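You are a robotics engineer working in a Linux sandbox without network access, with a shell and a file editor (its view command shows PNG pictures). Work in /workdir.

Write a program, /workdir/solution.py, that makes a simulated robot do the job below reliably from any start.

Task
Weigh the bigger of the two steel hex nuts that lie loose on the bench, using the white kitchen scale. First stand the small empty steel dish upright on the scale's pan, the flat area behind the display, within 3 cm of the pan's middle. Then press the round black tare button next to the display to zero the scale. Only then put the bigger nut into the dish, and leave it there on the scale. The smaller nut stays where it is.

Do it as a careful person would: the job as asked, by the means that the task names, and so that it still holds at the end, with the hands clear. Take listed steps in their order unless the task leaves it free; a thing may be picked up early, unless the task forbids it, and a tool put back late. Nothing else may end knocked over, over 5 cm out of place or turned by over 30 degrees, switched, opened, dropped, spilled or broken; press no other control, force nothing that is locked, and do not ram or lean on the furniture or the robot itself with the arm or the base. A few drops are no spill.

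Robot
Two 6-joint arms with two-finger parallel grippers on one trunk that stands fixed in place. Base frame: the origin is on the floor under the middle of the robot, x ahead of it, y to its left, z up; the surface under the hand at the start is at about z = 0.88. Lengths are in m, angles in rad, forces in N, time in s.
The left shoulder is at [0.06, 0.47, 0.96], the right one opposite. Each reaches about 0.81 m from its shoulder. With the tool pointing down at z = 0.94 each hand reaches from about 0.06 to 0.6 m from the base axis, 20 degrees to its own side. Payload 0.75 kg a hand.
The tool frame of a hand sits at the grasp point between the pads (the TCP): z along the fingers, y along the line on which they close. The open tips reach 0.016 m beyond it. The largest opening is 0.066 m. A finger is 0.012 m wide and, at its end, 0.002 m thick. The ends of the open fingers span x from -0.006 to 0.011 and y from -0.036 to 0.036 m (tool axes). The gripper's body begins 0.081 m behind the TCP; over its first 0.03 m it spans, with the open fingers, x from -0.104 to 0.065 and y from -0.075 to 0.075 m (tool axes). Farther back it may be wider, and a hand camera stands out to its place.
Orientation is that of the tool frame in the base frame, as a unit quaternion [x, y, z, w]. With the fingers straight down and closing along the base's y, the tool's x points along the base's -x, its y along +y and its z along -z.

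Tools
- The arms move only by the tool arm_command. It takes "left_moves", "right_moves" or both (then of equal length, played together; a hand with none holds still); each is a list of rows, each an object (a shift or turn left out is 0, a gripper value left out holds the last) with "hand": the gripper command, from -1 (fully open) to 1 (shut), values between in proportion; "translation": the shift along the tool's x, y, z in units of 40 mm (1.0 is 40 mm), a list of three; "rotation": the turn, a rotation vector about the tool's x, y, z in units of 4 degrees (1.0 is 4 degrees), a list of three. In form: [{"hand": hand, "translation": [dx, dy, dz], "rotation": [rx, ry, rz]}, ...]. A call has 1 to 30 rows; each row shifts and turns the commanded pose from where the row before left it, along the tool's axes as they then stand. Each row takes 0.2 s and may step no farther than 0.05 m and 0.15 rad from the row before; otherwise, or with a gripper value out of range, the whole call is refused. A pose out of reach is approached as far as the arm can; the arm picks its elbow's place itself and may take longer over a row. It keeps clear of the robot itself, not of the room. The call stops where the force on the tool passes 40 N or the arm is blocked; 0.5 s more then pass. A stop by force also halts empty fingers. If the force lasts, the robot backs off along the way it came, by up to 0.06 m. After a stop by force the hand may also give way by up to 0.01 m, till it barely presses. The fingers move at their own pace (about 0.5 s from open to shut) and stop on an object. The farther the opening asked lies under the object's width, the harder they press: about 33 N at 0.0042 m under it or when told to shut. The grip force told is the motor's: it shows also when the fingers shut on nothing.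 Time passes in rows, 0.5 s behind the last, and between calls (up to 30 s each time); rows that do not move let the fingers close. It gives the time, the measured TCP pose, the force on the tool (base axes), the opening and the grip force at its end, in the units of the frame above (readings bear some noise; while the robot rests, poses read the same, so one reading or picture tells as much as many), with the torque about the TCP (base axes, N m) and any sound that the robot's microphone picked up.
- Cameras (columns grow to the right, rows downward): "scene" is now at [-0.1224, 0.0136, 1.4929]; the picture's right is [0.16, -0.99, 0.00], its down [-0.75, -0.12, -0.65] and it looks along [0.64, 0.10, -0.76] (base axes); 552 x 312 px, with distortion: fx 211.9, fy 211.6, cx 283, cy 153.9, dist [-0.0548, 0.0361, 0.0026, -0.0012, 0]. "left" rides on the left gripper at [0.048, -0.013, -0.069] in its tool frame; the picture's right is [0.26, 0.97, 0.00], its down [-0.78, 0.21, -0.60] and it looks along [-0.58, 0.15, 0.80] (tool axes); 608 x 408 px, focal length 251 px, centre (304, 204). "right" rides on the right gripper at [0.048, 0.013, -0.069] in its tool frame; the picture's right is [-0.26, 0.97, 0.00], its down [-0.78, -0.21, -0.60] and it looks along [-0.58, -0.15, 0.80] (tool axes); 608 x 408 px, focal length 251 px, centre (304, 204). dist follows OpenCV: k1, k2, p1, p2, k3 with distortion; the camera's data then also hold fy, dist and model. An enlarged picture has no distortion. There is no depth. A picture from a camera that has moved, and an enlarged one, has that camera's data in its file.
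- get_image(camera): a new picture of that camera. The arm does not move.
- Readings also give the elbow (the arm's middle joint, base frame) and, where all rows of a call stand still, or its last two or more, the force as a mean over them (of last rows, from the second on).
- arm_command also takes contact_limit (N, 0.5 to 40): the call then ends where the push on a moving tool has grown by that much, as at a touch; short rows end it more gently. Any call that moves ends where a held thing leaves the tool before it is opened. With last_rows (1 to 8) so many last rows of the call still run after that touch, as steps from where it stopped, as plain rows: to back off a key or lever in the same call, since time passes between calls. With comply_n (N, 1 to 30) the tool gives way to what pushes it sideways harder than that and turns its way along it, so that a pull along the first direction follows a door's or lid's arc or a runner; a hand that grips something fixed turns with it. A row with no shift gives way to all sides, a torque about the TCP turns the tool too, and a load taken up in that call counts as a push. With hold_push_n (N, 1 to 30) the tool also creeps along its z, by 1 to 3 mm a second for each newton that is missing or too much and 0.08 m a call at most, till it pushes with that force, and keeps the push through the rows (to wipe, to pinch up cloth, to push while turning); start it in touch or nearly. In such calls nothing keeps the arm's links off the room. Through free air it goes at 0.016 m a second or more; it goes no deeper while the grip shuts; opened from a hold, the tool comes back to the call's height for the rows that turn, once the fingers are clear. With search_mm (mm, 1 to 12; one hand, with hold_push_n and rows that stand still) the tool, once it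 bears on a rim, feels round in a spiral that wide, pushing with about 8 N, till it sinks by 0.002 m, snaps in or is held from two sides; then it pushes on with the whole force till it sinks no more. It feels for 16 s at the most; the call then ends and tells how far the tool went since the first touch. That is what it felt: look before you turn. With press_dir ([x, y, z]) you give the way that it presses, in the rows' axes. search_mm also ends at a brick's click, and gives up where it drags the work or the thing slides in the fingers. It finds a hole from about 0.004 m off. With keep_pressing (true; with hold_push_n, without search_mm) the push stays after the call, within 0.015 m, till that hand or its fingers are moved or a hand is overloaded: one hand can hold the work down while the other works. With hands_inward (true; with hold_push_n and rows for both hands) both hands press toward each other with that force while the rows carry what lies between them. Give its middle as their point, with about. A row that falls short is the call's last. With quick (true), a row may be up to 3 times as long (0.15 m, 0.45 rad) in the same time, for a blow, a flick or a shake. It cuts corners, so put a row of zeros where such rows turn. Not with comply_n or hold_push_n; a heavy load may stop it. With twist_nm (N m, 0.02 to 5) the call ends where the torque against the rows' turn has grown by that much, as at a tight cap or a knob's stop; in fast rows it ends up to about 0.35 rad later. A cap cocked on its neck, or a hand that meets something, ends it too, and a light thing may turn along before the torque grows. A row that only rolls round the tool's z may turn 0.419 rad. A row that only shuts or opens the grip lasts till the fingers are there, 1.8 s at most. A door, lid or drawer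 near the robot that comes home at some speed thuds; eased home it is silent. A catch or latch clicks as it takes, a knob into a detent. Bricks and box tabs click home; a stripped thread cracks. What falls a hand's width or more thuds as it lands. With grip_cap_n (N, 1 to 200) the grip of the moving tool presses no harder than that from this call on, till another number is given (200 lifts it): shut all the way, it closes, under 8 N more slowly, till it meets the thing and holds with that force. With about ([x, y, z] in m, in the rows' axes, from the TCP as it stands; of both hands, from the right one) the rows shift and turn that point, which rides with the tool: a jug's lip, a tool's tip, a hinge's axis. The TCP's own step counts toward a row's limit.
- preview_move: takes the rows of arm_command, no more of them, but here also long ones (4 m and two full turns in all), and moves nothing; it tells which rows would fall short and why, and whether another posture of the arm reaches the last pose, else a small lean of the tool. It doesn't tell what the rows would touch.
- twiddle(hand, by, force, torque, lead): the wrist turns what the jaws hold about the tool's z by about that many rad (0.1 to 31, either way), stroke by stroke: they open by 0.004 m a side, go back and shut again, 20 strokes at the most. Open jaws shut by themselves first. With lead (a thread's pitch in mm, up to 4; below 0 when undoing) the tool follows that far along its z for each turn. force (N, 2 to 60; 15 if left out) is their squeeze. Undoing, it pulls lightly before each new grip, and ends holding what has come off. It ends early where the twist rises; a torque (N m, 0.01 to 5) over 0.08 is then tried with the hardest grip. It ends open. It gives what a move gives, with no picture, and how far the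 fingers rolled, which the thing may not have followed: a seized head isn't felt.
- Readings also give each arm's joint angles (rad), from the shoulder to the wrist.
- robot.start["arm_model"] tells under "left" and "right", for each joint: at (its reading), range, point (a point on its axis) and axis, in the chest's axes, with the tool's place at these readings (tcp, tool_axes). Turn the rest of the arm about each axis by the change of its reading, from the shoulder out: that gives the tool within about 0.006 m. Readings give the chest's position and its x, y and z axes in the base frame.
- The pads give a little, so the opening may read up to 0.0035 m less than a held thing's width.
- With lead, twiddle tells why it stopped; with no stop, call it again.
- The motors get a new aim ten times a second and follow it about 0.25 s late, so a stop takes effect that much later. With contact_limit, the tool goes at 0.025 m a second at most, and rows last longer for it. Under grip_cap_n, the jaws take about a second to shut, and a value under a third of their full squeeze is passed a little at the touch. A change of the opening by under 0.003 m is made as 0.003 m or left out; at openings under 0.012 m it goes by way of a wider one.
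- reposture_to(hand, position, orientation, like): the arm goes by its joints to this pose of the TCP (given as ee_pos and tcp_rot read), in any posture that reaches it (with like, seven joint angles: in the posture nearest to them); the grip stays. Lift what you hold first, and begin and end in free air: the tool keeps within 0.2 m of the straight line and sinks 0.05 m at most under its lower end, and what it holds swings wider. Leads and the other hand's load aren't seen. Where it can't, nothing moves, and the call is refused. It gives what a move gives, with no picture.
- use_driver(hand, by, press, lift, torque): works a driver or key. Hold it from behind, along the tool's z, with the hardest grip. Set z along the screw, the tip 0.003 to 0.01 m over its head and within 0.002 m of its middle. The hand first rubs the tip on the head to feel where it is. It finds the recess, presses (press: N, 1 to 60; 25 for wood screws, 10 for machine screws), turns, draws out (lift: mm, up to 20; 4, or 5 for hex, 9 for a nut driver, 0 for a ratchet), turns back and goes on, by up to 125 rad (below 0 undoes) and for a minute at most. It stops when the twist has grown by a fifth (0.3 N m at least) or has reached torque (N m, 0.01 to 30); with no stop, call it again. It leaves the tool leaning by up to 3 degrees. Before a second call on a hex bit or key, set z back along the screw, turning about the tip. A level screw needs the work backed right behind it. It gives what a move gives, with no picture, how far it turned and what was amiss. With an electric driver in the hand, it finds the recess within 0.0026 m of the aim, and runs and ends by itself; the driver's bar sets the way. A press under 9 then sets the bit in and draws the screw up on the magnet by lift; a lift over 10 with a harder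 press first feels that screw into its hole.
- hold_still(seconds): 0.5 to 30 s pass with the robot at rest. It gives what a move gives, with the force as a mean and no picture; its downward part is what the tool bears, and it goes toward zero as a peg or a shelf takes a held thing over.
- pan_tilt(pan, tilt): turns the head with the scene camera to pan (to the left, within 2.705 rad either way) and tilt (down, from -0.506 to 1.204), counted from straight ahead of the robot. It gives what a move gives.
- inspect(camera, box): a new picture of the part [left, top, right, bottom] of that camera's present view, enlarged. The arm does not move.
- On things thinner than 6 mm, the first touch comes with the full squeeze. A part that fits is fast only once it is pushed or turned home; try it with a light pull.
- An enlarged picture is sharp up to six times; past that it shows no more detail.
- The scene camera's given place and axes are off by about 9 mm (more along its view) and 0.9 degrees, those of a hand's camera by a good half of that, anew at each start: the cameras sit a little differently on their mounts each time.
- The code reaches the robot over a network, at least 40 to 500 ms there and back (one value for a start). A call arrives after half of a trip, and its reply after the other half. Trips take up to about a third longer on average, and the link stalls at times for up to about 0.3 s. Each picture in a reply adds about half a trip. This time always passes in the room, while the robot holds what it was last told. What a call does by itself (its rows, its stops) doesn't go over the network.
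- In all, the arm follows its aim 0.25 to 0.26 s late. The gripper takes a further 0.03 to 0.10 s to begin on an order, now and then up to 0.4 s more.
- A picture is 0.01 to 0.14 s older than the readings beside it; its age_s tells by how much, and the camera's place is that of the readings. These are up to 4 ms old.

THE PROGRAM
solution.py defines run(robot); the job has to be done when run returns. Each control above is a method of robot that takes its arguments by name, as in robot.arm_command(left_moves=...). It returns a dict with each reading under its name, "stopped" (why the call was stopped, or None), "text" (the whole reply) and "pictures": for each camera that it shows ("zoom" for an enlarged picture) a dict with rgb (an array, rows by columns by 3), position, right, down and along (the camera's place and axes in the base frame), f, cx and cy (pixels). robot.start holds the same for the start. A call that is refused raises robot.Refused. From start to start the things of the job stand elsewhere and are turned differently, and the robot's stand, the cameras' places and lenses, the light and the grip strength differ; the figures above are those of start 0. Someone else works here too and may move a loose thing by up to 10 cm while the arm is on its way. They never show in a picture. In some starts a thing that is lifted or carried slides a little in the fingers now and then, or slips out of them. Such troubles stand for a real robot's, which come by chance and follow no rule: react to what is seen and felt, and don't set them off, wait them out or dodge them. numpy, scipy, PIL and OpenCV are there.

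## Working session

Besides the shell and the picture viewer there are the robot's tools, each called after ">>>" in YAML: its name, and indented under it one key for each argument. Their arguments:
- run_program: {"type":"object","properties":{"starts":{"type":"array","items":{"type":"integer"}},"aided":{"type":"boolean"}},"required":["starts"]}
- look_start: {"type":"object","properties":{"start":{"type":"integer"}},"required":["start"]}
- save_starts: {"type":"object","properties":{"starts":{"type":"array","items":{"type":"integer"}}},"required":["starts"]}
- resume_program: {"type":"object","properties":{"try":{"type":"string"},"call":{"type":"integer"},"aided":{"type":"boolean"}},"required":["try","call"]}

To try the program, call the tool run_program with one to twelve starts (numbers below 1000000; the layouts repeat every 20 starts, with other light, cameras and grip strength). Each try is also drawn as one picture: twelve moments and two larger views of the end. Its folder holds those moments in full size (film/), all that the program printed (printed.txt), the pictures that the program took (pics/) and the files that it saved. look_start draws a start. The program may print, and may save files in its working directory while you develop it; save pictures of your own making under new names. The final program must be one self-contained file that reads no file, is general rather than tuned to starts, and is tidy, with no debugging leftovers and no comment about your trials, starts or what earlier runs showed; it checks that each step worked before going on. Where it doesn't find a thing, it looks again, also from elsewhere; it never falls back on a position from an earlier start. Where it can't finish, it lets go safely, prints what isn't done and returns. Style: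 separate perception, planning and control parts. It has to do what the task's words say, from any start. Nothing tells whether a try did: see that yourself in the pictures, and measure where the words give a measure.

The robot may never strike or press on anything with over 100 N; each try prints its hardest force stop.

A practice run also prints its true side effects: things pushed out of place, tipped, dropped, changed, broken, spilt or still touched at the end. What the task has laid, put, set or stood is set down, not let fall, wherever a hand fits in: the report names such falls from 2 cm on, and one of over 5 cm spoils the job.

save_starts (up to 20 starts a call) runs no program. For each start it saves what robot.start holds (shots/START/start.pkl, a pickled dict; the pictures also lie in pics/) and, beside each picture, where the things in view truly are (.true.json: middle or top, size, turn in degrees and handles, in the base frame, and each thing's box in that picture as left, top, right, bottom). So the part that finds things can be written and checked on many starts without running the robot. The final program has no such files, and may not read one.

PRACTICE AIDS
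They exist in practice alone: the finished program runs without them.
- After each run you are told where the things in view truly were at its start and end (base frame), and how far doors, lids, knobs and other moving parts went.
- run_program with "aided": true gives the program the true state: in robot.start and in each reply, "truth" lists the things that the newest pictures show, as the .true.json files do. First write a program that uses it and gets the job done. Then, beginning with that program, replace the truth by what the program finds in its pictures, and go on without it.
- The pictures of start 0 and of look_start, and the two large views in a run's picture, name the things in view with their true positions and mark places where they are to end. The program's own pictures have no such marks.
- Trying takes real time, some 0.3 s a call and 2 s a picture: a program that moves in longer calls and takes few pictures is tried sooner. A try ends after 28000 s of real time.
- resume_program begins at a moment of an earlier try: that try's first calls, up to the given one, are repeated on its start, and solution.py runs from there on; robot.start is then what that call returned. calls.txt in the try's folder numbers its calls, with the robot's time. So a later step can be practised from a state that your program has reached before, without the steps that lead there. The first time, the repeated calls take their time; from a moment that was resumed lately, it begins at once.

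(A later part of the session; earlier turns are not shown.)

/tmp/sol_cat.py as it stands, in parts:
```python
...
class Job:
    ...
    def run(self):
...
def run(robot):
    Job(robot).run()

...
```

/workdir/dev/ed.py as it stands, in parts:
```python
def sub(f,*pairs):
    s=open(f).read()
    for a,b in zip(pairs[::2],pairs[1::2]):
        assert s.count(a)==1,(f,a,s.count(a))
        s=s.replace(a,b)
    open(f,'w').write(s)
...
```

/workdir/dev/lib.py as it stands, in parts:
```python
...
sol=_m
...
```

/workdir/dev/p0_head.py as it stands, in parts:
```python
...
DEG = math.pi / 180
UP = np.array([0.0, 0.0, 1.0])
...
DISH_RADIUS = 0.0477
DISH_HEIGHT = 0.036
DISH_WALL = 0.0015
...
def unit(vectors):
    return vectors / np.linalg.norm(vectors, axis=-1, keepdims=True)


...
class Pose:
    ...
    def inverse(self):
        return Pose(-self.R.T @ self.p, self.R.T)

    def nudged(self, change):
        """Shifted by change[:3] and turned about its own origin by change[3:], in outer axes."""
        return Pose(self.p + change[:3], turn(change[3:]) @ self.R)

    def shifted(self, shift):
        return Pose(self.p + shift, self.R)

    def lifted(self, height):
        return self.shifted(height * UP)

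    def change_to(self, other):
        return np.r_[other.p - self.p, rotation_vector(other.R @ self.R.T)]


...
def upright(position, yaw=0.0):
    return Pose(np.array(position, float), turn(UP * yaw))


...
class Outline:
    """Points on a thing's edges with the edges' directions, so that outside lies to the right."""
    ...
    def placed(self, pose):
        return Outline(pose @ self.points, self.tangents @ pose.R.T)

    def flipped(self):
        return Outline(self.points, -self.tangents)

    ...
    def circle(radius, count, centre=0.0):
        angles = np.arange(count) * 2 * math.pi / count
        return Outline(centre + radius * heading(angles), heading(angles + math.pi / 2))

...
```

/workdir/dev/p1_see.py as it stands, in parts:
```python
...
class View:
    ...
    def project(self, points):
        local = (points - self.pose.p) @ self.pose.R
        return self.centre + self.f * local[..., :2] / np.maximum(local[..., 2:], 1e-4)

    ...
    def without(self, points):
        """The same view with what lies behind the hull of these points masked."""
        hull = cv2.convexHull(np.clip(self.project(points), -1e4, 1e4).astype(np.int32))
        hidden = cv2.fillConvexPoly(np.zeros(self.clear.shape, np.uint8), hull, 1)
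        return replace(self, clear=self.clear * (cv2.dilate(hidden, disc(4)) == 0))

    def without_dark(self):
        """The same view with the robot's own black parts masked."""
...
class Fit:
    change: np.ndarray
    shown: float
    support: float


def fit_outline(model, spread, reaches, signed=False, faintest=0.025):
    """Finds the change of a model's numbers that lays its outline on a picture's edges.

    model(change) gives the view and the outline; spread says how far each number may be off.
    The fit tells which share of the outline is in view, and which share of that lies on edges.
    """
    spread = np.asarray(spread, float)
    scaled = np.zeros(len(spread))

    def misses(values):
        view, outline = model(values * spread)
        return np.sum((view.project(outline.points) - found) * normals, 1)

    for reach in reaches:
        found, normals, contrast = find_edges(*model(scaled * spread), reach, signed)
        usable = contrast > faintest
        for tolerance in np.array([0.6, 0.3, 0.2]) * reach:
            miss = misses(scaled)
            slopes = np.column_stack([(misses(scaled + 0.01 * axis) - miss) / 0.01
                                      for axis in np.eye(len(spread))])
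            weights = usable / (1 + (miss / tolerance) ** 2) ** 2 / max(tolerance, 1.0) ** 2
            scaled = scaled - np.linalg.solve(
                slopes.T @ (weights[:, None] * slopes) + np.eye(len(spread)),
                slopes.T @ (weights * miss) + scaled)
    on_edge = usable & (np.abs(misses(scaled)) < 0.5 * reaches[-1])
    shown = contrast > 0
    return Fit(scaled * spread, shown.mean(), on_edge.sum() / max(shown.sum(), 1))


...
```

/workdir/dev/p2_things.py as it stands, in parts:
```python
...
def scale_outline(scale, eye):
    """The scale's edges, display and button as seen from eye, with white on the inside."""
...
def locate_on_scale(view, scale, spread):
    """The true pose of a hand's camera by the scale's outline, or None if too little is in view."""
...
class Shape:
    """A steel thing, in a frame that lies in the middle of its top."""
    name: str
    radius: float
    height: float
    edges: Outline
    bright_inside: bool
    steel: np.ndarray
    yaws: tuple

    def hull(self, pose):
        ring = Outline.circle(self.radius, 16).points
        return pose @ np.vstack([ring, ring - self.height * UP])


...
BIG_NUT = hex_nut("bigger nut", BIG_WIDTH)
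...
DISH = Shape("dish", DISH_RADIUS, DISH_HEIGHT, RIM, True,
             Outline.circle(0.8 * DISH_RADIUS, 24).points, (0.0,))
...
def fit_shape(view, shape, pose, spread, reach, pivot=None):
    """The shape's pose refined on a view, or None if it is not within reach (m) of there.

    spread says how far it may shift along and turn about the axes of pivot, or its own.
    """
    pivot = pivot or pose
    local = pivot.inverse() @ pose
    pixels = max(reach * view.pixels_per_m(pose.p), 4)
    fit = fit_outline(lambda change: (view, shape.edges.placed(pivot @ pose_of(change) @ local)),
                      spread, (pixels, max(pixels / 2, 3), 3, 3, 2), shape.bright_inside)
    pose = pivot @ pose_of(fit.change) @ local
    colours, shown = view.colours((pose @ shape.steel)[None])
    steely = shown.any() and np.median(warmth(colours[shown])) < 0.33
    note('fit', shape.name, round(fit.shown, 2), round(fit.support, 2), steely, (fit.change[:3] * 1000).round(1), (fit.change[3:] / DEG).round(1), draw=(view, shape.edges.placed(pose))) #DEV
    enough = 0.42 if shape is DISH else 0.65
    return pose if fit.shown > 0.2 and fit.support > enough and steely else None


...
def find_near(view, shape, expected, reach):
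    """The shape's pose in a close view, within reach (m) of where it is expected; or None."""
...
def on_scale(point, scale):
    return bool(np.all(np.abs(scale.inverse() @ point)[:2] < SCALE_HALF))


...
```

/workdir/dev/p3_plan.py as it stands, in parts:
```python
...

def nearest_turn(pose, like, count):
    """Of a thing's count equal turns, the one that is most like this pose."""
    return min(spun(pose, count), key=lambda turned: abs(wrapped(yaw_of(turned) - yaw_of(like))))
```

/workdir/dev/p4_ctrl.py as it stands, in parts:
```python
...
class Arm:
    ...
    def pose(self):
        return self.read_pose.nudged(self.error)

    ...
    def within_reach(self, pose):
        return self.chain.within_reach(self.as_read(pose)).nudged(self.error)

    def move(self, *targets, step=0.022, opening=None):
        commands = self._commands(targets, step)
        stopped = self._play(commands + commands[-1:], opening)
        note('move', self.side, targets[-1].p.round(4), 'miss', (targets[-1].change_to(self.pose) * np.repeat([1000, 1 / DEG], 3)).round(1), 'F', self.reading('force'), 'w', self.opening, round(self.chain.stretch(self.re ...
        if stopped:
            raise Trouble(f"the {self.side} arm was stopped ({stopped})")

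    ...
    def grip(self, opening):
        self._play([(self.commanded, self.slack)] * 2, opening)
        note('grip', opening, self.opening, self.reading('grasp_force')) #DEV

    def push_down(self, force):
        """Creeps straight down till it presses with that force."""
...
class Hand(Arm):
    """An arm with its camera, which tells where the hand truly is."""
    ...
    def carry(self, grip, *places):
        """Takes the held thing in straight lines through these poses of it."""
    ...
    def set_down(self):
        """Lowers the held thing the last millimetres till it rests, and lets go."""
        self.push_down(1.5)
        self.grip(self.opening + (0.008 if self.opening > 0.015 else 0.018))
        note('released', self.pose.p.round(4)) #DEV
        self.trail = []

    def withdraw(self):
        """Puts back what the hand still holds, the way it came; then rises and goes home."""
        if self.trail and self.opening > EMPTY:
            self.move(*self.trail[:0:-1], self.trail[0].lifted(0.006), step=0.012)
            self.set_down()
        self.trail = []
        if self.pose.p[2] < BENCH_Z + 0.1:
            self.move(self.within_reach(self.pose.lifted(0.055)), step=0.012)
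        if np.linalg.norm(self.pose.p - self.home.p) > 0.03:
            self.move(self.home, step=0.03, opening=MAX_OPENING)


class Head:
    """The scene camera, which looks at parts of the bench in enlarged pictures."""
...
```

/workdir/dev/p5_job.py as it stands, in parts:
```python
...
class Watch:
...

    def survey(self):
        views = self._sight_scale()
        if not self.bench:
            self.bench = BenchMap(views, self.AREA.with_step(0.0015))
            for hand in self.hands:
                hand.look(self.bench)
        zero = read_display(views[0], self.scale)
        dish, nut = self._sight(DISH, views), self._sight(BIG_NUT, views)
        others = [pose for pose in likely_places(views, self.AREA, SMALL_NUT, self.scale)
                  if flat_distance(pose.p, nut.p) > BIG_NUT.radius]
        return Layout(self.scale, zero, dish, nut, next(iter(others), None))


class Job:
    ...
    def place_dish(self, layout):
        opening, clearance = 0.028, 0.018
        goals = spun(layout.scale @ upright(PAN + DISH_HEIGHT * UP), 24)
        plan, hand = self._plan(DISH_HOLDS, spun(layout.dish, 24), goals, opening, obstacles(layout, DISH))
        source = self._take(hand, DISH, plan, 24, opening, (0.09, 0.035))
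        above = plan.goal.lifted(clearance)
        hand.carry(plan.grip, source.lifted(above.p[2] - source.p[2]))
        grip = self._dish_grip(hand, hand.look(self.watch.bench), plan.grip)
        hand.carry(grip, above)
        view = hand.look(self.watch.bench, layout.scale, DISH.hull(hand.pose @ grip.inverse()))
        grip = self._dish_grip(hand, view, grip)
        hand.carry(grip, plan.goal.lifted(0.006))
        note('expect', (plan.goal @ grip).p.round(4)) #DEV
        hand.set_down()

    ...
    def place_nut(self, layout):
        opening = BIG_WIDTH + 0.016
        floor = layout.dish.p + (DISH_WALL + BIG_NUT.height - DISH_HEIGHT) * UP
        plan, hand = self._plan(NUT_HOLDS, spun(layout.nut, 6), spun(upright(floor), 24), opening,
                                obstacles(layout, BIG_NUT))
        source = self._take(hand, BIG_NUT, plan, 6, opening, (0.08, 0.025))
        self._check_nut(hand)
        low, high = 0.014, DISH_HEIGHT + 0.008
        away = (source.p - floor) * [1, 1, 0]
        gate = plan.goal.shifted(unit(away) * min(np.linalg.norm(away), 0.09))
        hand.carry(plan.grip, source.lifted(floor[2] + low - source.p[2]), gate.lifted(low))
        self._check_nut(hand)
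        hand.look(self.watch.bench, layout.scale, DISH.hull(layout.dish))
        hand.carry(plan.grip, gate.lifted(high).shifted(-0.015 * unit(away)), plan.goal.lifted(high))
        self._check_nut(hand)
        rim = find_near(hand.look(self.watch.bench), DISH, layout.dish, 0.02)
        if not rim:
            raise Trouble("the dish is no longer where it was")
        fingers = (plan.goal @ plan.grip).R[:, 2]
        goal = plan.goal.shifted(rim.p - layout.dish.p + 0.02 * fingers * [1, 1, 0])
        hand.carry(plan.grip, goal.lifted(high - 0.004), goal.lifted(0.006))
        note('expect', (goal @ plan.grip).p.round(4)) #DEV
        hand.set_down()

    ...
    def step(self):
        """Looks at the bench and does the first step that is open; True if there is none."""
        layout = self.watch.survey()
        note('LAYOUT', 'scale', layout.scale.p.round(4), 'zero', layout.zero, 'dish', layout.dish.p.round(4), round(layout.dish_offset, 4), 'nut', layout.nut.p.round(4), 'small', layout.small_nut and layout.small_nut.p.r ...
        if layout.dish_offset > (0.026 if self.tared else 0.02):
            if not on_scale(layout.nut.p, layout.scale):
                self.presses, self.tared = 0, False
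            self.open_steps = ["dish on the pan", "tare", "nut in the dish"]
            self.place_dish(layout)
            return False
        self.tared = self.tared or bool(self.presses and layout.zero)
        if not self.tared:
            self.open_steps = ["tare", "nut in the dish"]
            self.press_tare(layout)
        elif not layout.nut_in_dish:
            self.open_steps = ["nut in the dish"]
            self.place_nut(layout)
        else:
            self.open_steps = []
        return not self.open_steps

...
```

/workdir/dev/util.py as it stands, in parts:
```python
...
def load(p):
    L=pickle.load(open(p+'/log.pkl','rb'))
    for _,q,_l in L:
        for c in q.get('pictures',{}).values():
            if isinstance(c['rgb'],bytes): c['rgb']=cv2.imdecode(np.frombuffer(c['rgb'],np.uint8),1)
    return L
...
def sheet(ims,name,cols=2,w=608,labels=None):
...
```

```bash
cd /workdir/dev && python show.py 013_start0 52 56 58 120 && cat show.py
```

```text
# usage: show.py run [call numbers...]  -> a.png
from util import *
import sys
L=load('../runs/'+sys.argv[1]); ims=[];lab=[]
for n in map(int,sys.argv[2:]):
    q=L[n][1]; im=list(q['pictures'].values())[0]['rgb'].copy()
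    for px,col in zip(q.get('draw',[]),[(255,0,0),(0,0,255),(0,200,0)]*5):
        for p in px:
            if abs(p).max()<2000: cv2.circle(im,tuple(np.rint(p*16).astype(int)),14,col,-1,cv2.LINE_AA,4)
    ims.append(im); lab.append(n)
sheet(ims,'a',2 if len(ims)<5 else 3,608 if len(ims)<5 else 480,lab)
```

View /workdir/dev/a.png

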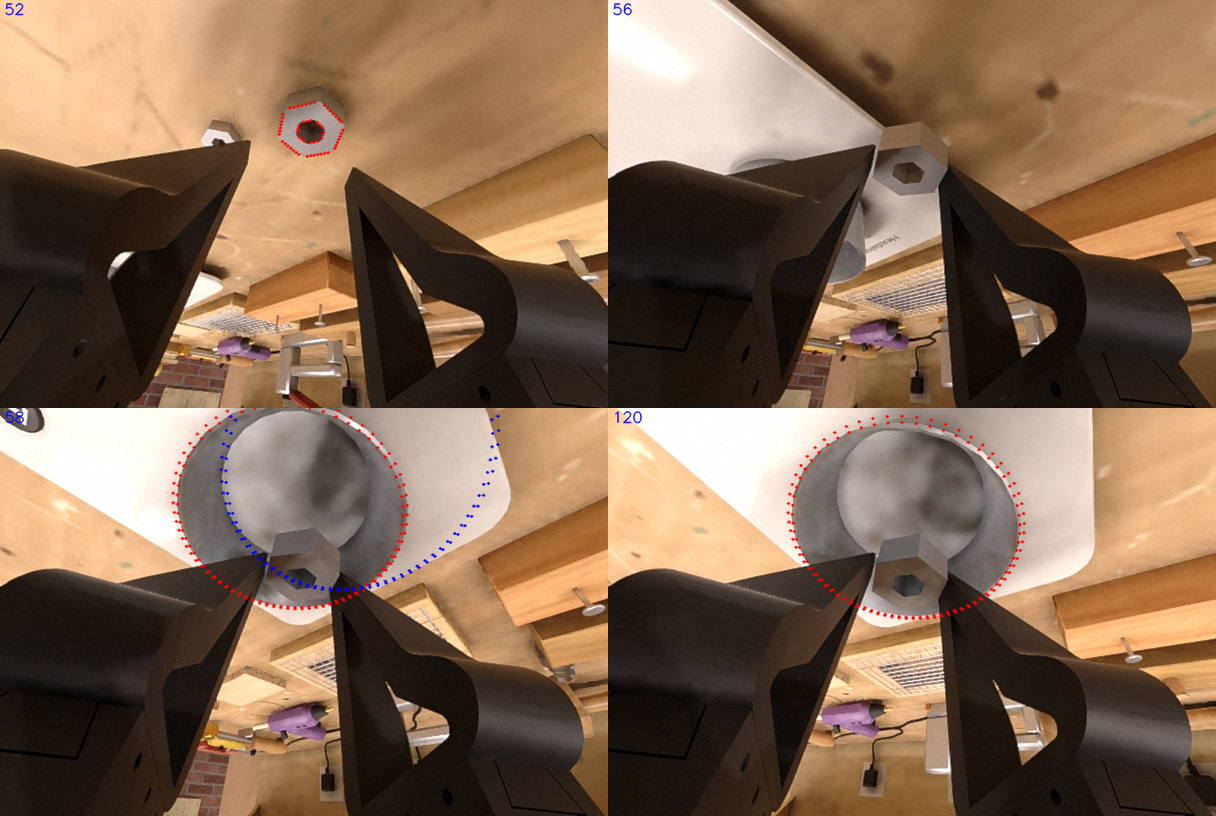

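```bash
cd /workdir/dev && cat util.py lib.py | head -70; python - <<'E'
from util import *
np.set_printoptions(suppress=True,precision=4,linewidth=200)
L=load('../runs/013_start0')
for n in list(range(155,164))+list(range(116,124)):
    t,q,l=L[n]
    print(n,q['call'],l['time_s'],l['left_ee_pos'],l['left_force'],l['left_width'],len(q['args'].get('left_moves',[])),[k for k in q if k not in l and k not in('args','call','text','pictures')], q.get('sound'))
print(L[160][1]['text'][:1500])
E
python show.py 013_start0 157 159 171 192
```

```text
import pickle,numpy as np,cv2,glob
def load(p):
    L=pickle.load(open(p+'/log.pkl','rb'))
    for _,q,_l in L:
        for c in q.get('pictures',{}).values():
            if isinstance(c['rgb'],bytes): c['rgb']=cv2.imdecode(np.frombuffer(c['rgb'],np.uint8),1)
    return L
def truth(s):
    import json
    T={}
    for c in ['scene','left','right']:
        for t in json.load(open(f'/workdir/shots/{s%20}/pics/000_{c}.true.json'))['things']: T.setdefault(t['name'],t)
    sc=T['kitchen scale']['centre']; T.setdefault('m-ten hex nut',{'centre':[sc[0]+.02,sc[1]+.25,.884],'yaw':-90})
    return T
def pics(L,pref=''):
    return [(t,list(r['pictures'].values())[0],l) for t,r,l in L if r.get('pictures') and t!='start' and t.startswith(pref)]
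def sheet(ims,name,cols=2,w=608,labels=None):
    out=[]
    for i,im in enumerate(ims):
        if im.ndim==2: im=np.dstack([im]*3)
        im=np.ascontiguousarray(np.clip(im,0,255).astype(np.uint8)[:,:,::-1])
        if w: im=cv2.resize(im,(w,int(im.shape[0]*w/im.shape[1])),interpolation=cv2.INTER_AREA if w<im.shape[1] else cv2.INTER_CUBIC)
        if labels: cv2.putText(im,str(labels[i]),(4,14),0,0.5,(255,0,0),1,cv2.LINE_AA)
        out.append(im)
    W=max(o.shape[1] for o in out); rows=[]
    for i in range(0,len(out),cols):
        r=out[i:i+cols]; H=max(o.shape[0] for o in r)
        r=[np.pad(o,((0,H-o.shape[0]),(0,W-o.shape[1]),(0,0))) for o in r]
        r+=[np.zeros((H,W,3),np.uint8)]*(cols-len(r)); rows.append(np.hstack(r))
    cv2.imwrite('/workdir/dev/'+name+'.png',np.vstack(rows))
import sys
src=''.join(open('/workdir/dev/'+f).read() for f in ['p0_head.py','p1_see.py','p2_things.py','p3_plan.py','p4_ctrl.py','p5_job.py'])+'\nVERB=[0]\ndef note(*a,draw=None):\n    if VERB[0]: print(*a)\n'
import types
_m=types.ModuleType('sol'); sys.modules['sol']=_m
open('/tmp/sol_cat.py','w').write(src)
exec(compile(src,'/tmp/sol_cat.py','exec'),_m.__dict__)
globals().update({k:v for k,v in _m.__dict__.items() if not k.startswith('__')})
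sol=_m
from util import *
np.set_printoptions(suppress=True,precision=4,linewidth=200)
155 arm_command 228.7 [0.4349, 0.2573, 0.8992] [14.2, -8.8, 0.5] 0.0288 2 [] None
156 arm_command 233.8 [0.4176, 0.1025, 0.933] [-14.2, 15.3, -3.8] 0.0288 22 [] None
157 get_image 233.8 [0.4176, 0.1025, 0.933] [-14.2, 15.3, -3.8] 0.0288 0 ['taken'] None
158 arm_command 237.0 [0.4105, 0.0103, 0.962] [-15.4, 21.8, -6.2] 0.0288 10 [] None
159 get_image 237.0 [0.4105, 0.0103, 0.962] [-15.4, 21.8, -6.2] 0.0288 0 ['taken', 'draw'] None
160 arm_command 244.2 [0.4312, 0.2431, 0.9349] [14.3, -11.9, -0.7] 0.0288 30 [] None
161 arm_command 246.1 [0.4368, 0.2562, 0.913] [4.0, -4.1, 10.9] 0.0288 6 [] None
162 arm_command 248.4 [0.4368, 0.2561, 0.913] [2.9, -3.2, 9.9] 0.0288 8 [] None
163 arm_command 249.7 [0.4366, 0.2569, 0.9113] [2.4, -3.0, 8.2] 0.0367 2 [] None
116 arm_command 170.7 [0.4373, 0.2576, 0.8998] [-4.9, 3.4, 0.2] 0.0288 2 [] None
117 arm_command 175.2 [0.418, 0.0995, 0.935] [-14.2, 13.9, -4.3] 0.0288 19 [] None
118 get_image 175.2 [0.418, 0.0995, 0.935] [-14.2, 13.9, -4.3] 0.0288 0 ['taken'] None
119 arm_command 178.4 [0.4104, 0.0155, 0.9649] [-15.6, 21.5, -6.3] 0.0288 10 [] None
120 get_image 178.4 [0.4104, 0.0155, 0.9649] [-15.6, 21.5, -6.3] 0.0288 0 ['taken', 'draw'] None
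121 arm_command 185.7 [0.4375, 0.2446, 0.9358] [13.7, -9.7, -3.3] 0.0288 30 [] None
122 arm_command 187.6 [0.4406, 0.2597, 0.9099] [3.4, -0.7, 6.6] 0.0288 6 [] None
123 arm_command 190.0 [0.4405, 0.2598, 0.9075] [3.9, -1.8, 6.7] 0.0288 8 [] None
time_s: 244.2
left_ee_pos: [0.4312, 0.2431, 0.9349]
left_tcp_rot: [-0.015, 0.992, -0.033, 0.124]
left_force: [14.3, -11.9, -0.7]
left_torque: [-0.04, 0.15, 0.03]
left_width: 0.0288
left_grasp_force: 33.5
left_joint angles: [0.588, 0.175, 0.0, 1.798, -0.106, 0.93, 0.67]
left_elbow: [0.152, 0.409, 1.2449]
right_ee_pos: [0.3184, -0.3433, 1.151]
right_tcp_rot: [0.038, 0.999, 0.009, -0.009]
right_force: [-1.4, 0.1, -3.0]
right_torque: [0.05, -0.29, -0.04]
right_width: 0.066
right_grasp_force: 0.1
right_joint angles: [0.438, -0.19, 0.0, 1.475, 0.026, 1.868, 0.52]
right_elbow: [0.0619, -0.4691, 1.2661]
left joints allow a turn about the tool's z of: [3.665, -2.269]
chest position: [-0.0, 0.0001, 0.9599]
chest axes: [[1.0, 0.0, 0.0], [0.0, 1.0, 0.0], [0.0, 0.0, 1.0]]
head pan, tilt: [-0.002, 0.899]
```

View /workdir/dev/a.png

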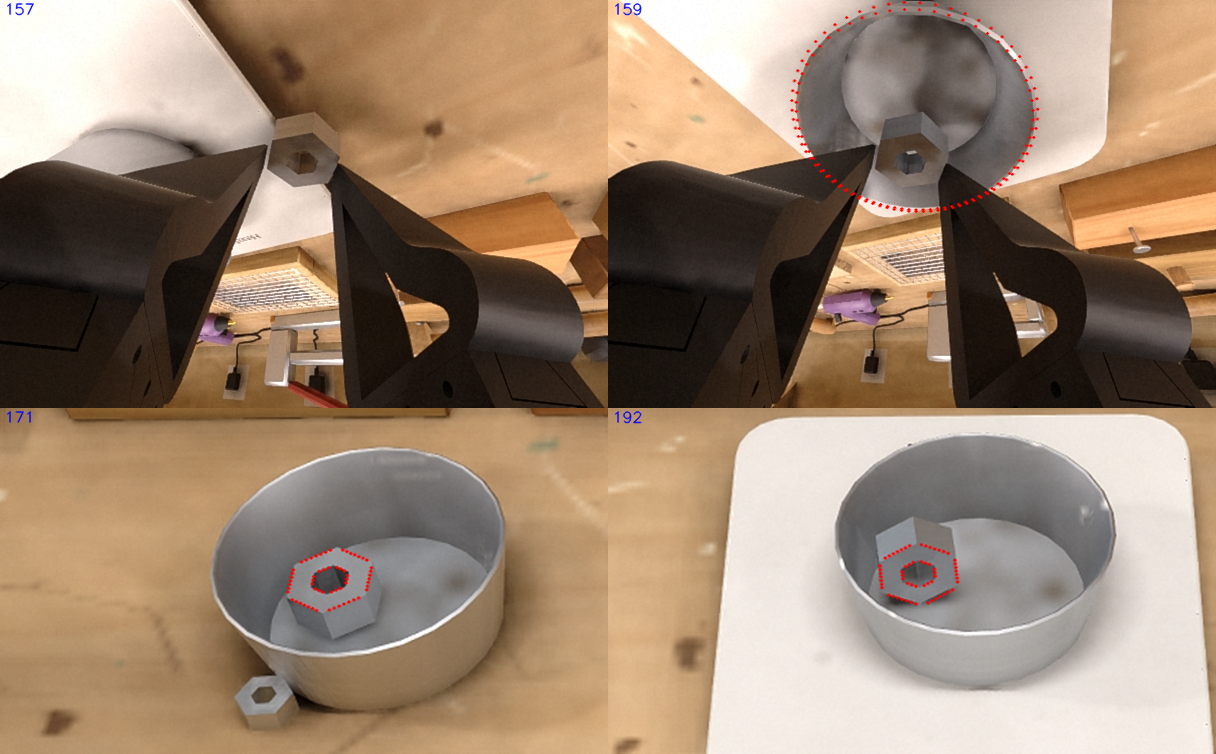

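```bash
cd /workdir/dev && cat > replay.py <<'E'
from lib import *
class End(BaseException): pass
class Fake:
    class Refused(Exception): pass
    def __init__(s,L,upto): s.L=L; s.n=0; s.start=L[0][1]; s.upto=upto
    def __getattr__(s,name):
        def g(**k):
            s.n+=1
            if s.n>s.upto or s.n>=len(s.L) or s.L[s.n][1]['call']!=name:
                if s.n<=s.upto and s.n<len(s.L): print('diverged at',s.n,name,s.L[s.n][1]['call'])
                raise End
            return {a:b for a,b in s.L[s.n][1].items() if a not in('args','call','draw')}
        return g
def replay(run,upto=10**6,verb=0):
    L=load('../runs/'+run); r=Fake(L,upto); views={}
    look=Hand.look
    def spy(self,*a,**k):
        v=look(self,*a,**k); views[r.n]=(v,self.pose,self.mount,self.read_pose); return v
    Hand.look=spy
    zoom=Head.zoom
    def spy2(self,*a,**k):
        v=zoom(self,*a,**k); views[r.n]=(v,); return v
    Head.zoom=spy2
    old=sol.note
    sol.note=(lambda *a,draw=None: print(f'[{r.n}]',*a)) if verb else (lambda *a,draw=None: None)
    job=Job(r)
    try: job.run()
    except End: pass
    finally: Hand.look=look; Head.zoom=zoom; sol.note=old
    return job,views
def drawn(view,*outlines,k=1):
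    im=np.clip(view.rgb,0,255).astype(np.uint8)
    im=cv2.resize(im,None,fx=k,fy=k,interpolation=cv2.INTER_CUBIC)
    for o,col in zip(outlines,[(255,0,0),(0,0,255),(0,200,0)]*3):
        for p in (view.project(o.points)+.5)*k-.5:
            if abs(p).max()<4000: cv2.circle(im,tuple(np.rint(p*16).astype(int)),14,col,-1,cv2.LINE_AA,4)
    return im
E
cat > t20.py <<'E'
from replay import *
job,V=replay('013_start0',160)
pickle.dump({n:[(v[0].rgb,v[0].pose.p,v[0].pose.R,v[0].f,v[0].centre,v[0].clear)] for n,v in V.items()},open('/tmp/v13.pkl','wb'))
sc=job.watch.scale; dish=upright([0.4191,0.0134,0.934])
ims=[]
for n in (58,80,120,159):
    v,tool,mount,read=V[n]
    inner=Outline.circle(DISH_RADIUS-DISH_WALL,72).flipped().placed(dish)
    o=scale_outline(sc,v.pose.p)+inner
    f=fit_outline(lambda c:(replace(v,pose=v.pose.nudged(c)),o),[.01]*3+[3*DEG]*3,(14,8,4,3,3),signed=True)
    v2=replace(v,pose=v.pose.nudged(f.change))
    print(n,f.shown,f.support,(f.change*np.repeat([1000,1/DEG],3)).round(1),'tool',(tool.change_to(v2.pose@mount.inverse())*np.repeat([1000,1/DEG],3)).round(1),v.pose.p,tool.p)
    ims.append(drawn(v,o)); ims.append(drawn(v2,o))
sheet(ims[4:],'a')
E
python t20.py
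```

```text
Looking again: the dish is no longer where it was.
Looking again: the dish is no longer where it was.
Looking again: the left arm was stopped (stopped in row 8 (left hand): the held thing left the tool; the commanded pose is now the measured one).
Looking again: the dish is no longer where it was.
Looking again: the left arm was stopped (stopped in row 5 (left hand): the held thing left the tool; the commanded pose is now the measured one).
Looking again: the dish is no longer where it was.
58 0.45588235294117646 0.8279569892473119 [-0.8 -0.3 -0.7 -0.2 -0.2  0.6] tool [-0.1 -0.  -0.4 -0.2 -0.2  0.6] [0.3775 0.0662 1.026 ] [0.4258 0.0128 0.9667]
80 0.46078431372549017 0.7872340425531915 [ 0.1  0.6  1.  -0.1  0.3 -0.2] tool [-0.4  0.4  0.8 -0.1  0.3 -0.2] [0.3764 0.0658 1.0242] [0.4243 0.0121 0.9649]
120 0.45588235294117646 0.8494623655913979 [ 0.6  1.7  0.6 -0.2  0.3  0.1] tool [ 0.4  1.5  0.4 -0.2  0.3  0.1] [0.3631 0.0562 1.0214] [0.4218 0.0141 0.9625]
159 0.45588235294117646 0.7526881720430108 [-0.   0.7 -0.1 -0.3  0.1  0.2] tool [ 0.1  0.6  0.1 -0.3  0.1  0.2] [0.3622 0.0524 1.0178] [0.422  0.0102 0.9601]
```

View /workdir/dev/a.png

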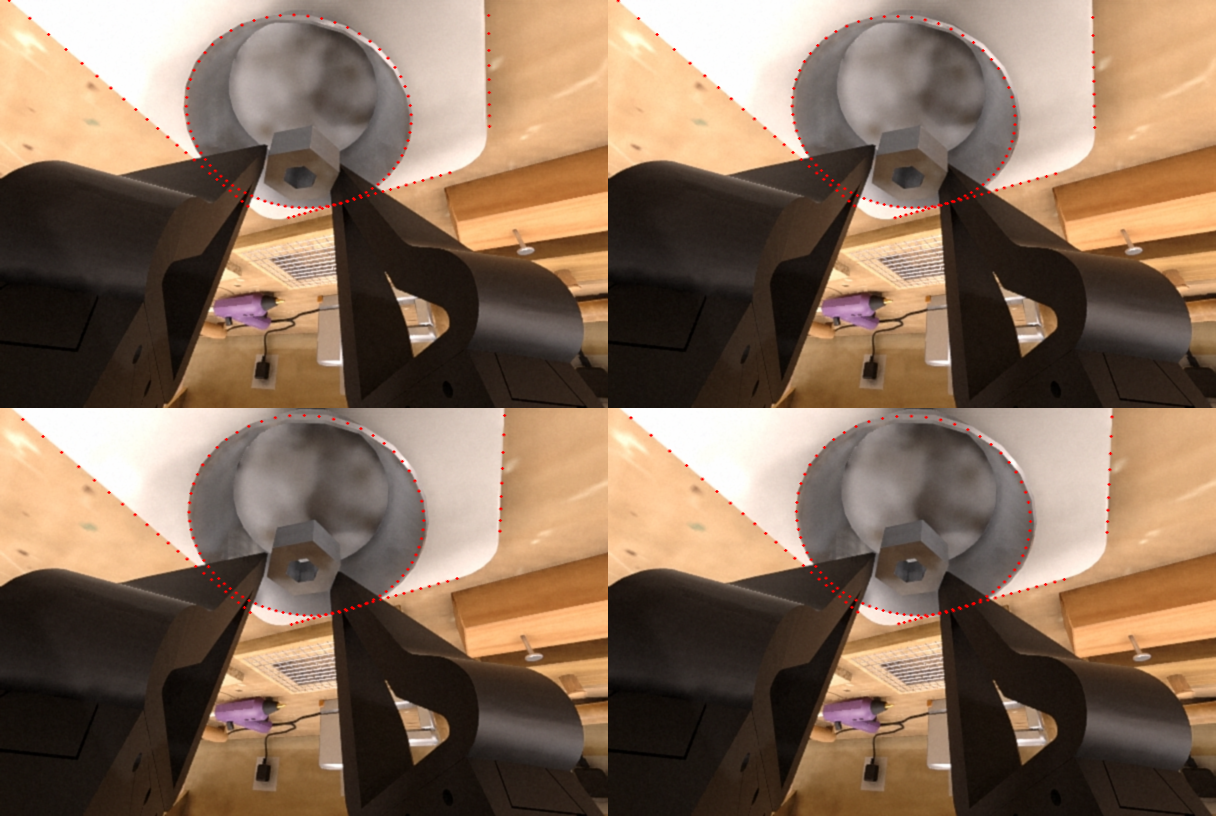

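```bash
cd /workdir/dev && cat ed.py && cp -r p?_*.py old/ && cat > e1.py <<'E'
from ed import *
sub('p1_see.py','''    change: np.ndarray
    shown: float
    support: float
''','''    """The share of an outline that is in view, and the share of that which lies on edges."""
    change: np.ndarray
    shown: float
    support: float
''',
'def fit_outline(model, spread, reaches, signed=False, faintest=0.025):','def fit_outline(model, spread, reaches, signed=False, faintest=0.025, strands=1):',
'''    The fit tells which share of the outline is in view, and which share of that lies on edges.
''','''    Where the outline has several strands side by side, an edge under one of them is enough.
''',
'''    shown = contrast > 0
''','''    on_edge, shown = (flags.reshape(strands, -1).any(0) for flags in (on_edge, contrast > 0))
''')
sub('p2_things.py','''    bright_inside: bool
''','''    is_rim: bool
''',
'''spread, (pixels, max(pixels / 2, 3), 3, 3, 2), shape.bright_inside)''','''spread, (pixels, max(pixels / 2, 3), 3, 3, 2),
                      signed=shape.is_rim, strands=2 if shape.is_rim else 1)''',
'enough = 0.42 if shape is DISH else 0.65','enough = 0.58 if shape.is_rim else 0.75')
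sub('p3_plan.py','''def nearest_turn(''','''def detour(start, end, thing, gap=0.045):
    """The poses, none or one, by which the level way from start to end keeps a gap from thing."""
    if not thing:
        return []
    way, to_thing = ((pose.p - start.p) * [1, 1, 0] for pose in (end, thing))
    share = to_thing @ way / max(way @ way, 1e-9)
    aside = share * way - to_thing
    if not 0 < share < 1 or np.linalg.norm(aside) > gap:
        return []
    across = unit(np.cross(way, UP))
    return [start.shifted(to_thing + math.copysign(1.2 * gap, aside @ across) * across)]


def nearest_turn(''')
sub('p4_ctrl.py','self.push_down(1.5)','self.push_down(2.5)',
'''            self.move(*self.trail[:0:-1], self.trail[0].lifted(0.006), step=0.012)
''','''            back = [self.within_reach(pose.lifted(0.012)) for pose in self.trail[:0:-1]]
            self.move(*back, self.trail[0].lifted(0.003), step=0.01)
''',
'''            self.move(self.within_reach(self.pose.lifted(0.055)), step=0.012)
''','''            self.move(*(self.within_reach(self.pose.lifted(rise)) for rise in (0.05, 0.09)),
                      step=0.012)
''')
sub('p5_job.py','''    def survey(self):
''','''    def check_scale(self, hidden):
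        """Makes sure that the scale is still there; hidden are points on a thing in the way."""
        view = self.head.zoom(self.scale.p, 0.12).without_dark().without(hidden)
        locate_on_scale(view, self.scale, self.MOUNT_DOUBT / 4)

    def survey(self):
''',
'''        hand.carry(grip, plan.goal.lifted(0.006))
''','''        self.watch.check_scale(DISH.hull(hand.pose @ grip.inverse()))
        hand.carry(grip, plan.goal.lifted(0.003))
''',
'low, high = 0.014, DISH_HEIGHT + 0.008','low, high = 0.014, DISH_HEIGHT + 0.012',
'''        hand.carry(plan.grip, source.lifted(floor[2] + low - source.p[2]), gate.lifted(low))
''','''        lifted = source.lifted(floor[2] + low - source.p[2])
        hand.carry(plan.grip, lifted, *detour(lifted, gate, layout.small_nut), gate.lifted(low))
''',
'''        rim = find_near(hand.look(self.watch.bench), DISH, layout.dish, 0.02)
''','''        view = hand.look(self.watch.bench).without(BIG_NUT.hull(hand.pose @ plan.grip.inverse()))
        rim = find_near(view, DISH, layout.dish, 0.02)
''',
'goal.lifted(high - 0.004), goal.lifted(0.006))','goal.lifted(high - 0.004), goal.lifted(0.003))',
'''            if not on_scale(layout.nut.p, layout.scale):
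''','''            if not (on_scale(layout.nut.p, layout.scale) or layout.nut_in_dish):
''')
E
python e1.py && ./build.sh
```

```text
def sub(f,*pairs):
    s=open(f).read()
    for a,b in zip(pairs[::2],pairs[1::2]):
        assert s.count(a)==1,(f,a,s.count(a))
        s=s.replace(a,b)
    open(f,'w').write(s)
def between(f,a,b,new):
    s=open(f).read(); i=s.index(a); j=s.index(b,i) if b else len(s)
    open(f,'w').write(s[:i]+new+s[j:])
1381 ../solution.py
```

>>> run_program:
  starts: [0,1,2,4]

```text
start 0: the program ran to its end; ended at 182 s after 126 calls; force stops 0; side effects: none; picture: runs/014_start0/film.png
truly, at the start (base frame, m): grit dish middle [0.406, -0.219, 0.898], turned 94.0 degrees; kitchen scale pan top [0.408, 0.01, 0.898], turned -90.0 degrees; kitchen scale tare button middle [0.304, -0.045, 0.899], slid to -0.0 (shut 0.0, open 0.002); m-sixteen hex nut middle [0.437, 0.3, 0.886], turned -4.0 degrees; kitchen scale middle [0.39, 0.01, 0.889], turned -90.0 degrees; right wire nail middle [0.56, 0.105, 0.926], slid to 0.0 (shut 0.0, open 0.016); left wire nail middle [0.56, 0.175, 0.926], slid to 0.0 (shut 0.0, open 0.016); plywood feeder base middle [0.57, -0.26, 0.886], turned -87.0 degrees; nailed rail middle [0.56, 0.14, 0.897], turned -90.0 degrees; right wood screw middle [0.56, 0.27, 0.925], slid to -0.0 (shut 0.0, open 0.018); mesh vent frame middle [0.595, -0.06, 0.889], turned -92.0 degrees; screwed cleat middle [0.56, 0.31, 0.897], turned -90.0 degrees; beech peg middle [0.64, 0.14, 0.926], slid to 0.0 (shut 0.0, open 0.014); beech makers plaque middle [0.56, -0.42, 0.887], turned -93.0 degrees; pegged joint middle [0.64, 0.14, 0.9], turned -90.0 degrees
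truly, at the end (base frame, m): grit dish middle [0.407, 0.016, 0.916], turned 98.0 degrees; kitchen scale pan top [0.408, 0.01, 0.898], turned -90.0 degrees; kitchen scale tare button middle [0.304, -0.045, 0.899], slid to -0.0 (shut 0.0, open 0.002); m-sixteen hex nut middle [0.41, 0.009, 0.908], turned 0.0 degrees; right wood screw middle [0.56, 0.27, 0.925], slid to -0.0 (shut 0.0, open 0.018); screwed cleat middle [0.56, 0.31, 0.897], turned -90.0 degrees; beech makers plaque middle [0.56, -0.42, 0.887], turned -93.0 degrees; plywood feeder base middle [0.57, -0.26, 0.886], turned -87.0 degrees; nailed rail middle [0.56, 0.14, 0.897], turned -90.0 degrees; old batten middle [0.635, 0.31, 0.897], turned -90.0 degrees; rough spare door middle [0.585, 0.51, 0.886], turned -88.0 degrees; rough ramp board middle [0.38, -0.67, 0.889], turned 0.0 degrees; kitchen scale middle [0.39, 0.01, 0.889], turned -90.0 degrees; beech peg middle [0.64, 0.14, 0.926], slid to 0.0 (shut 0.0, open 0.014)
truly, parts that move: kitchen scale tare button slides from 0 (shut) to 2 (open) mm: -0 at the start, -0 to 2 on the way, -0 at the end; right wire nail slides from 0 (shut) to 16 (open) mm: 0 at the start, 0 to 0 on the way, 0 at the end; left wire nail slides from 0 (shut) to 16 (open) mm: 0 at the start, 0 to 0 on the way, 0 at the end; right wood screw slides from 0 (shut) to 18 (open) mm: -0 at the start, -0 to -0 on the way, -0 at the end; beech peg slides from 0 (shut) to 14 (open) mm: 0 at the start, 0 to 0 on the way, 0 at the end; left wood screw slides from 0 (shut) to 18 (open) mm: -0 at the start, -0 to -0 on the way, -0 at the end; glue gun switch turns from 0 (shut) to 60 (open) degrees: -0 at the start, -0 to -0 on the way, -0 at the end; staple gun lever turns from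 0 (shut) to 20 (open) degrees: -0 at the start, -0 to -0 on the way, -0 at the end
Looking again: the dish is no longer where it was.
Looking again: the left arm was stopped (stopped in row 10 (left hand): the held thing left the tool; the commanded pose is now the measured one).
Done: the bigger nut lies in the dish on the tared scale.

start 1: the program ran to its end; ended at 185 s after 109 calls; force stops 0; side effects: none; picture: runs/014_start1/film.png
truly, at the start (base frame, m): grit dish middle [0.342, -0.248, 0.898], turned -60.0 degrees; kitchen scale pan top [0.358, 0.06, 0.898], turned -90.0 degrees; kitchen scale tare button middle [0.254, 0.005, 0.899], slid to -0.0 (shut 0.0, open 0.002); m-sixteen hex nut middle [0.348, 0.209, 0.886], turned 33.0 degrees; kitchen scale middle [0.34, 0.06, 0.889], turned -90.0 degrees; right wire nail middle [0.51, 0.155, 0.926], slid to 0.0 (shut 0.0, open 0.016); plywood feeder base middle [0.52, -0.21, 0.886], turned -87.0 degrees; left wire nail middle [0.51, 0.225, 0.926], slid to 0.0 (shut 0.0, open 0.016); nailed rail middle [0.51, 0.19, 0.897], turned -90.0 degrees; m-ten hex nut middle [0.36, 0.31, 0.884], turned -90.0 degrees; mesh vent frame middle [0.545, -0.01, 0.889], turned -92.0 degrees; beech makers plaque middle [0.51, -0.37, 0.887], turned -93.0 degrees; beech peg middle [0.59, 0.19, 0.926], slid to 0.0 (shut 0.0, open 0.014); pegged joint middle [0.59, 0.19, 0.9], turned -90.0 degrees; glue gun switch middle [0.654, -0.26, 0.921], turned to -0.0 degrees (shut 0.0, open 60.0); screwed cleat middle [0.51, 0.36, 0.897], turned -90.0 degrees
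truly, at the end (base frame, m): grit dish middle [0.357, 0.061, 0.916], turned -70.0 degrees; kitchen scale pan top [0.358, 0.06, 0.898], turned -90.0 degrees; kitchen scale tare button middle [0.254, 0.005, 0.899], slid to -0.0 (shut 0.0, open 0.002); m-sixteen hex nut middle [0.357, 0.059, 0.908], turned 14.0 degrees; m-ten hex nut middle [0.36, 0.31, 0.884], turned -90.0 degrees; beech makers plaque middle [0.51, -0.37, 0.887], turned -93.0 degrees; screwed cleat middle [0.51, 0.36, 0.897], turned -90.0 degrees; right wire nail middle [0.51, 0.155, 0.926], slid to 0.0 (shut 0.0, open 0.016); nailed rail middle [0.51, 0.19, 0.897], turned -90.0 degrees; plywood feeder base middle [0.52, -0.21, 0.886], turned -87.0 degrees; old batten middle [0.585, 0.36, 0.897], turned -90.0 degrees; rough ramp board middle [0.33, -0.62, 0.889], turned 0.0 degrees; oak sample middle [0.56, -0.54, 0.892], turned 0.0 degrees; kitchen scale middle [0.34, 0.06, 0.889], turned -90.0 degrees; pegged joint middle [0.59, 0.19, 0.9], turned -90.0 degrees; glue gun switch middle [0.654, -0.26, 0.921], turned to -0.0 degrees (shut 0.0, open 60.0)
truly, parts that move: kitchen scale tare button slides from 0 (shut) to 2 (open) mm: -0 at the start, -0 to 2 on the way, -0 at the end; right wire nail slides from 0 (shut) to 16 (open) mm: 0 at the start, 0 to 0 on the way, 0 at the end; left wire nail slides from 0 (shut) to 16 (open) mm: 0 at the start, 0 to 0 on the way, 0 at the end; beech peg slides from 0 (shut) to 14 (open) mm: 0 at the start, 0 to 0 on the way, 0 at the end; glue gun switch turns from 0 (shut) to 60 (open) degrees: -0 at the start, -0 to -0 on the way, -0 at the end; left wood screw slides from 0 (shut) to 18 (open) mm: -0 at the start, -0 to -0 on the way, -0 at the end;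 right wood screw slides from 0 (shut) to 18 (open) mm: -0 at the start, -0 to -0 on the way, -0 at the end; old screw slides from 0 (shut) to 18 (open) mm: 18 at the start, 18 to 18 on the way, 18 at the end
Done: the bigger nut lies in the dish on the tared scale.

start 2: the program ran to its end; ended at 134 s after 82 calls; force stops 0; side effects: none; picture: runs/014_start2/film.png
truly, at the start (base frame, m): grit dish middle [0.311, -0.253, 0.898], turned -113.0 degrees; kitchen scale pan top [0.358, 0.06, 0.898], turned -90.0 degrees; kitchen scale tare button middle [0.254, 0.005, 0.899], slid to -0.0 (shut 0.0, open 0.002); m-sixteen hex nut middle [0.251, 0.201, 0.886], turned -7.0 degrees; kitchen scale middle [0.34, 0.06, 0.889], turned -90.0 degrees; right wire nail middle [0.51, 0.155, 0.926], slid to 0.0 (shut 0.0, open 0.016); left wire nail middle [0.51, 0.225, 0.926], slid to 0.0 (shut 0.0, open 0.016); nailed rail middle [0.51, 0.19, 0.897], turned -90.0 degrees; m-ten hex nut middle [0.36, 0.31, 0.884], turned -90.0 degrees; plywood feeder base middle [0.52, -0.21, 0.886], turned -87.0 degrees; mesh vent frame middle [0.545, -0.01, 0.889], turned -92.0 degrees; beech peg middle [0.59, 0.19, 0.926], slid to 0.0 (shut 0.0, open 0.014); pegged joint middle [0.59, 0.19, 0.9], turned -90.0 degrees; beech makers plaque middle [0.51, -0.37, 0.887], turned -93.0 degrees; screwed cleat middle [0.51, 0.36, 0.897], turned -90.0 degrees; staple gun lever middle [0.698, 0.007, 0.996], turned to -0.0 degrees (shut 0.0, open 20.0)
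truly, at the end (base frame, m): grit dish middle [0.358, 0.059, 0.916], turned -133.0 degrees; kitchen scale pan top [0.358, 0.06, 0.898], turned -90.0 degrees; kitchen scale tare button middle [0.254, 0.005, 0.899], slid to -0.0 (shut 0.0, open 0.002); m-sixteen hex nut middle [0.357, 0.057, 0.908], turned -1.0 degrees; m-ten hex nut middle [0.36, 0.31, 0.884], turned -90.0 degrees; screwed cleat middle [0.51, 0.36, 0.897], turned -90.0 degrees; beech makers plaque middle [0.51, -0.37, 0.887], turned -93.0 degrees; right wire nail middle [0.51, 0.155, 0.926], slid to 0.0 (shut 0.0, open 0.016); nailed rail middle [0.51, 0.19, 0.897], turned -90.0 degrees; plywood feeder base middle [0.52, -0.21, 0.886], turned -87.0 degrees; old batten middle [0.585, 0.36, 0.897], turned -90.0 degrees; kitchen scale middle [0.34, 0.06, 0.889], turned -90.0 degrees; rough ramp board middle [0.33, -0.62, 0.889], turned 0.0 degrees; pegged joint middle [0.59, 0.19, 0.9], turned -90.0 degrees; rough spare door middle [0.535, 0.56, 0.886], turned -88.0 degrees; oak sample middle [0.56, -0.54, 0.892], turned 0.0 degrees
truly, parts that move: kitchen scale tare button slides from 0 (shut) to 2 (open) mm: -0 at the start, -0 to 2 on the way, -0 at the end; right wire nail slides from 0 (shut) to 16 (open) mm: 0 at the start, 0 to 0 on the way, 0 at the end; left wire nail slides from 0 (shut) to 16 (open) mm: 0 at the start, 0 to 0 on the way, 0 at the end; beech peg slides from 0 (shut) to 14 (open) mm: 0 at the start, 0 to 0 on the way, 0 at the end; staple gun lever turns from 0 (shut) to 20 (open) degrees: -0 at the start, -0 to -0 on the way, -0 at the end; right wood screw slides from 0 (shut) to 18 (open) mm: -0 at the start, -0 to -0 on the way, -0 at the end; old screw slides from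 0 (shut) to 18 (open) mm: 18 at the start, 18 to 18 on the way, 18 at the end; left wood screw slides from 0 (shut) to 18 (open) mm: -0 at the start, -0 to -0 on the way, -0 at the end
Looking again: the dish is no longer where it was.
Done: the bigger nut lies in the dish on the tared scale.

start 4: the program ran to its end; ended at 109 s after 69 calls; force stops 0; side effects: none; picture: runs/014_start4/film.png
truly, at the start (base frame, m): grit dish middle [0.422, -0.095, 0.898], turned 168.0 degrees; kitchen scale pan top [0.408, 0.11, 0.898], turned -90.0 degrees; kitchen scale tare button middle [0.304, 0.055, 0.899], slid to -0.0 (shut 0.0, open 0.002); m-sixteen hex nut middle [0.367, 0.34, 0.886], turned -62.0 degrees; kitchen scale middle [0.39, 0.11, 0.889], turned -90.0 degrees; m-ten hex nut middle [0.41, 0.36, 0.884], turned -90.0 degrees; right wire nail middle [0.56, 0.205, 0.926], slid to 0.0 (shut 0.0, open 0.016); left wire nail middle [0.56, 0.275, 0.926], slid to 0.0 (shut 0.0, open 0.016); nailed rail middle [0.56, 0.24, 0.897], turned -90.0 degrees; right wood screw middle [0.56, 0.37, 0.925], slid to -0.0 (shut 0.0, open 0.018); plywood feeder base middle [0.57, -0.16, 0.886], turned -87.0 degrees; beech peg middle [0.64, 0.24, 0.926], slid to 0.0 (shut 0.0, open 0.014); mesh vent frame middle [0.595, 0.04, 0.889], turned -92.0 degrees; pegged joint middle [0.64, 0.24, 0.9], turned -90.0 degrees; screwed cleat middle [0.56, 0.41, 0.897], turned -90.0 degrees; beech makers plaque middle [0.56, -0.32, 0.887], turned -93.0 degrees
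truly, at the end (base frame, m): grit dish middle [0.409, 0.108, 0.916], turned 149.0 degrees; kitchen scale pan top [0.408, 0.11, 0.898], turned -90.0 degrees; kitchen scale tare button middle [0.304, 0.055, 0.899], slid to -0.0 (shut 0.0, open 0.002); m-sixteen hex nut middle [0.407, 0.109, 0.908], turned -89.0 degrees; m-ten hex nut middle [0.41, 0.36, 0.884], turned -90.0 degrees; left wire nail middle [0.56, 0.275, 0.926], slid to 0.0 (shut 0.0, open 0.016); screwed cleat middle [0.56, 0.41, 0.897], turned -90.0 degrees; rough ramp board middle [0.38, -0.57, 0.889], turned 0.0 degrees; beech makers plaque middle [0.56, -0.32, 0.887], turned -93.0 degrees; nailed rail middle [0.56, 0.24, 0.897], turned -90.0 degrees; kitchen scale middle [0.39, 0.11, 0.889], turned -90.0 degrees; old batten middle [0.635, 0.41, 0.897], turned -90.0 degrees; plywood feeder base middle [0.57, -0.16, 0.886], turned -87.0 degrees; oak sample middle [0.61, -0.49, 0.892], turned 0.0 degrees; pegged joint middle [0.64, 0.24, 0.9], turned -90.0 degrees; ash sample middle [0.61, -0.57, 0.892], turned 0.0 degrees
truly, parts that move: kitchen scale tare button slides from 0 (shut) to 2 (open) mm: -0 at the start, -0 to 2 on the way, -0 at the end; right wire nail slides from 0 (shut) to 16 (open) mm: 0 at the start, 0 to 0 on the way, 0 at the end; left wire nail slides from 0 (shut) to 16 (open) mm: 0 at the start, 0 to 0 on the way, 0 at the end; right wood screw slides from 0 (shut) to 18 (open) mm: -0 at the start, -0 to -0 on the way, -0 at the end; beech peg slides from 0 (shut) to 14 (open) mm: 0 at the start, 0 to 0 on the way, 0 at the end; left wood screw slides from 0 (shut) to 18 (open) mm: -0 at the start, -0 to -0 on the way, -0 at the end; glue gun switch turns from 0 (shut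) to 60 (open) degrees: -0 at the start, -0 to -0 on the way, -0 at the end; staple gun lever turns from 0 (shut) to 20 (open) degrees: -0 at the start, -0 to -0 on the way, -0 at the end
Done: the bigger nut lies in the dish on the tared scale.
```

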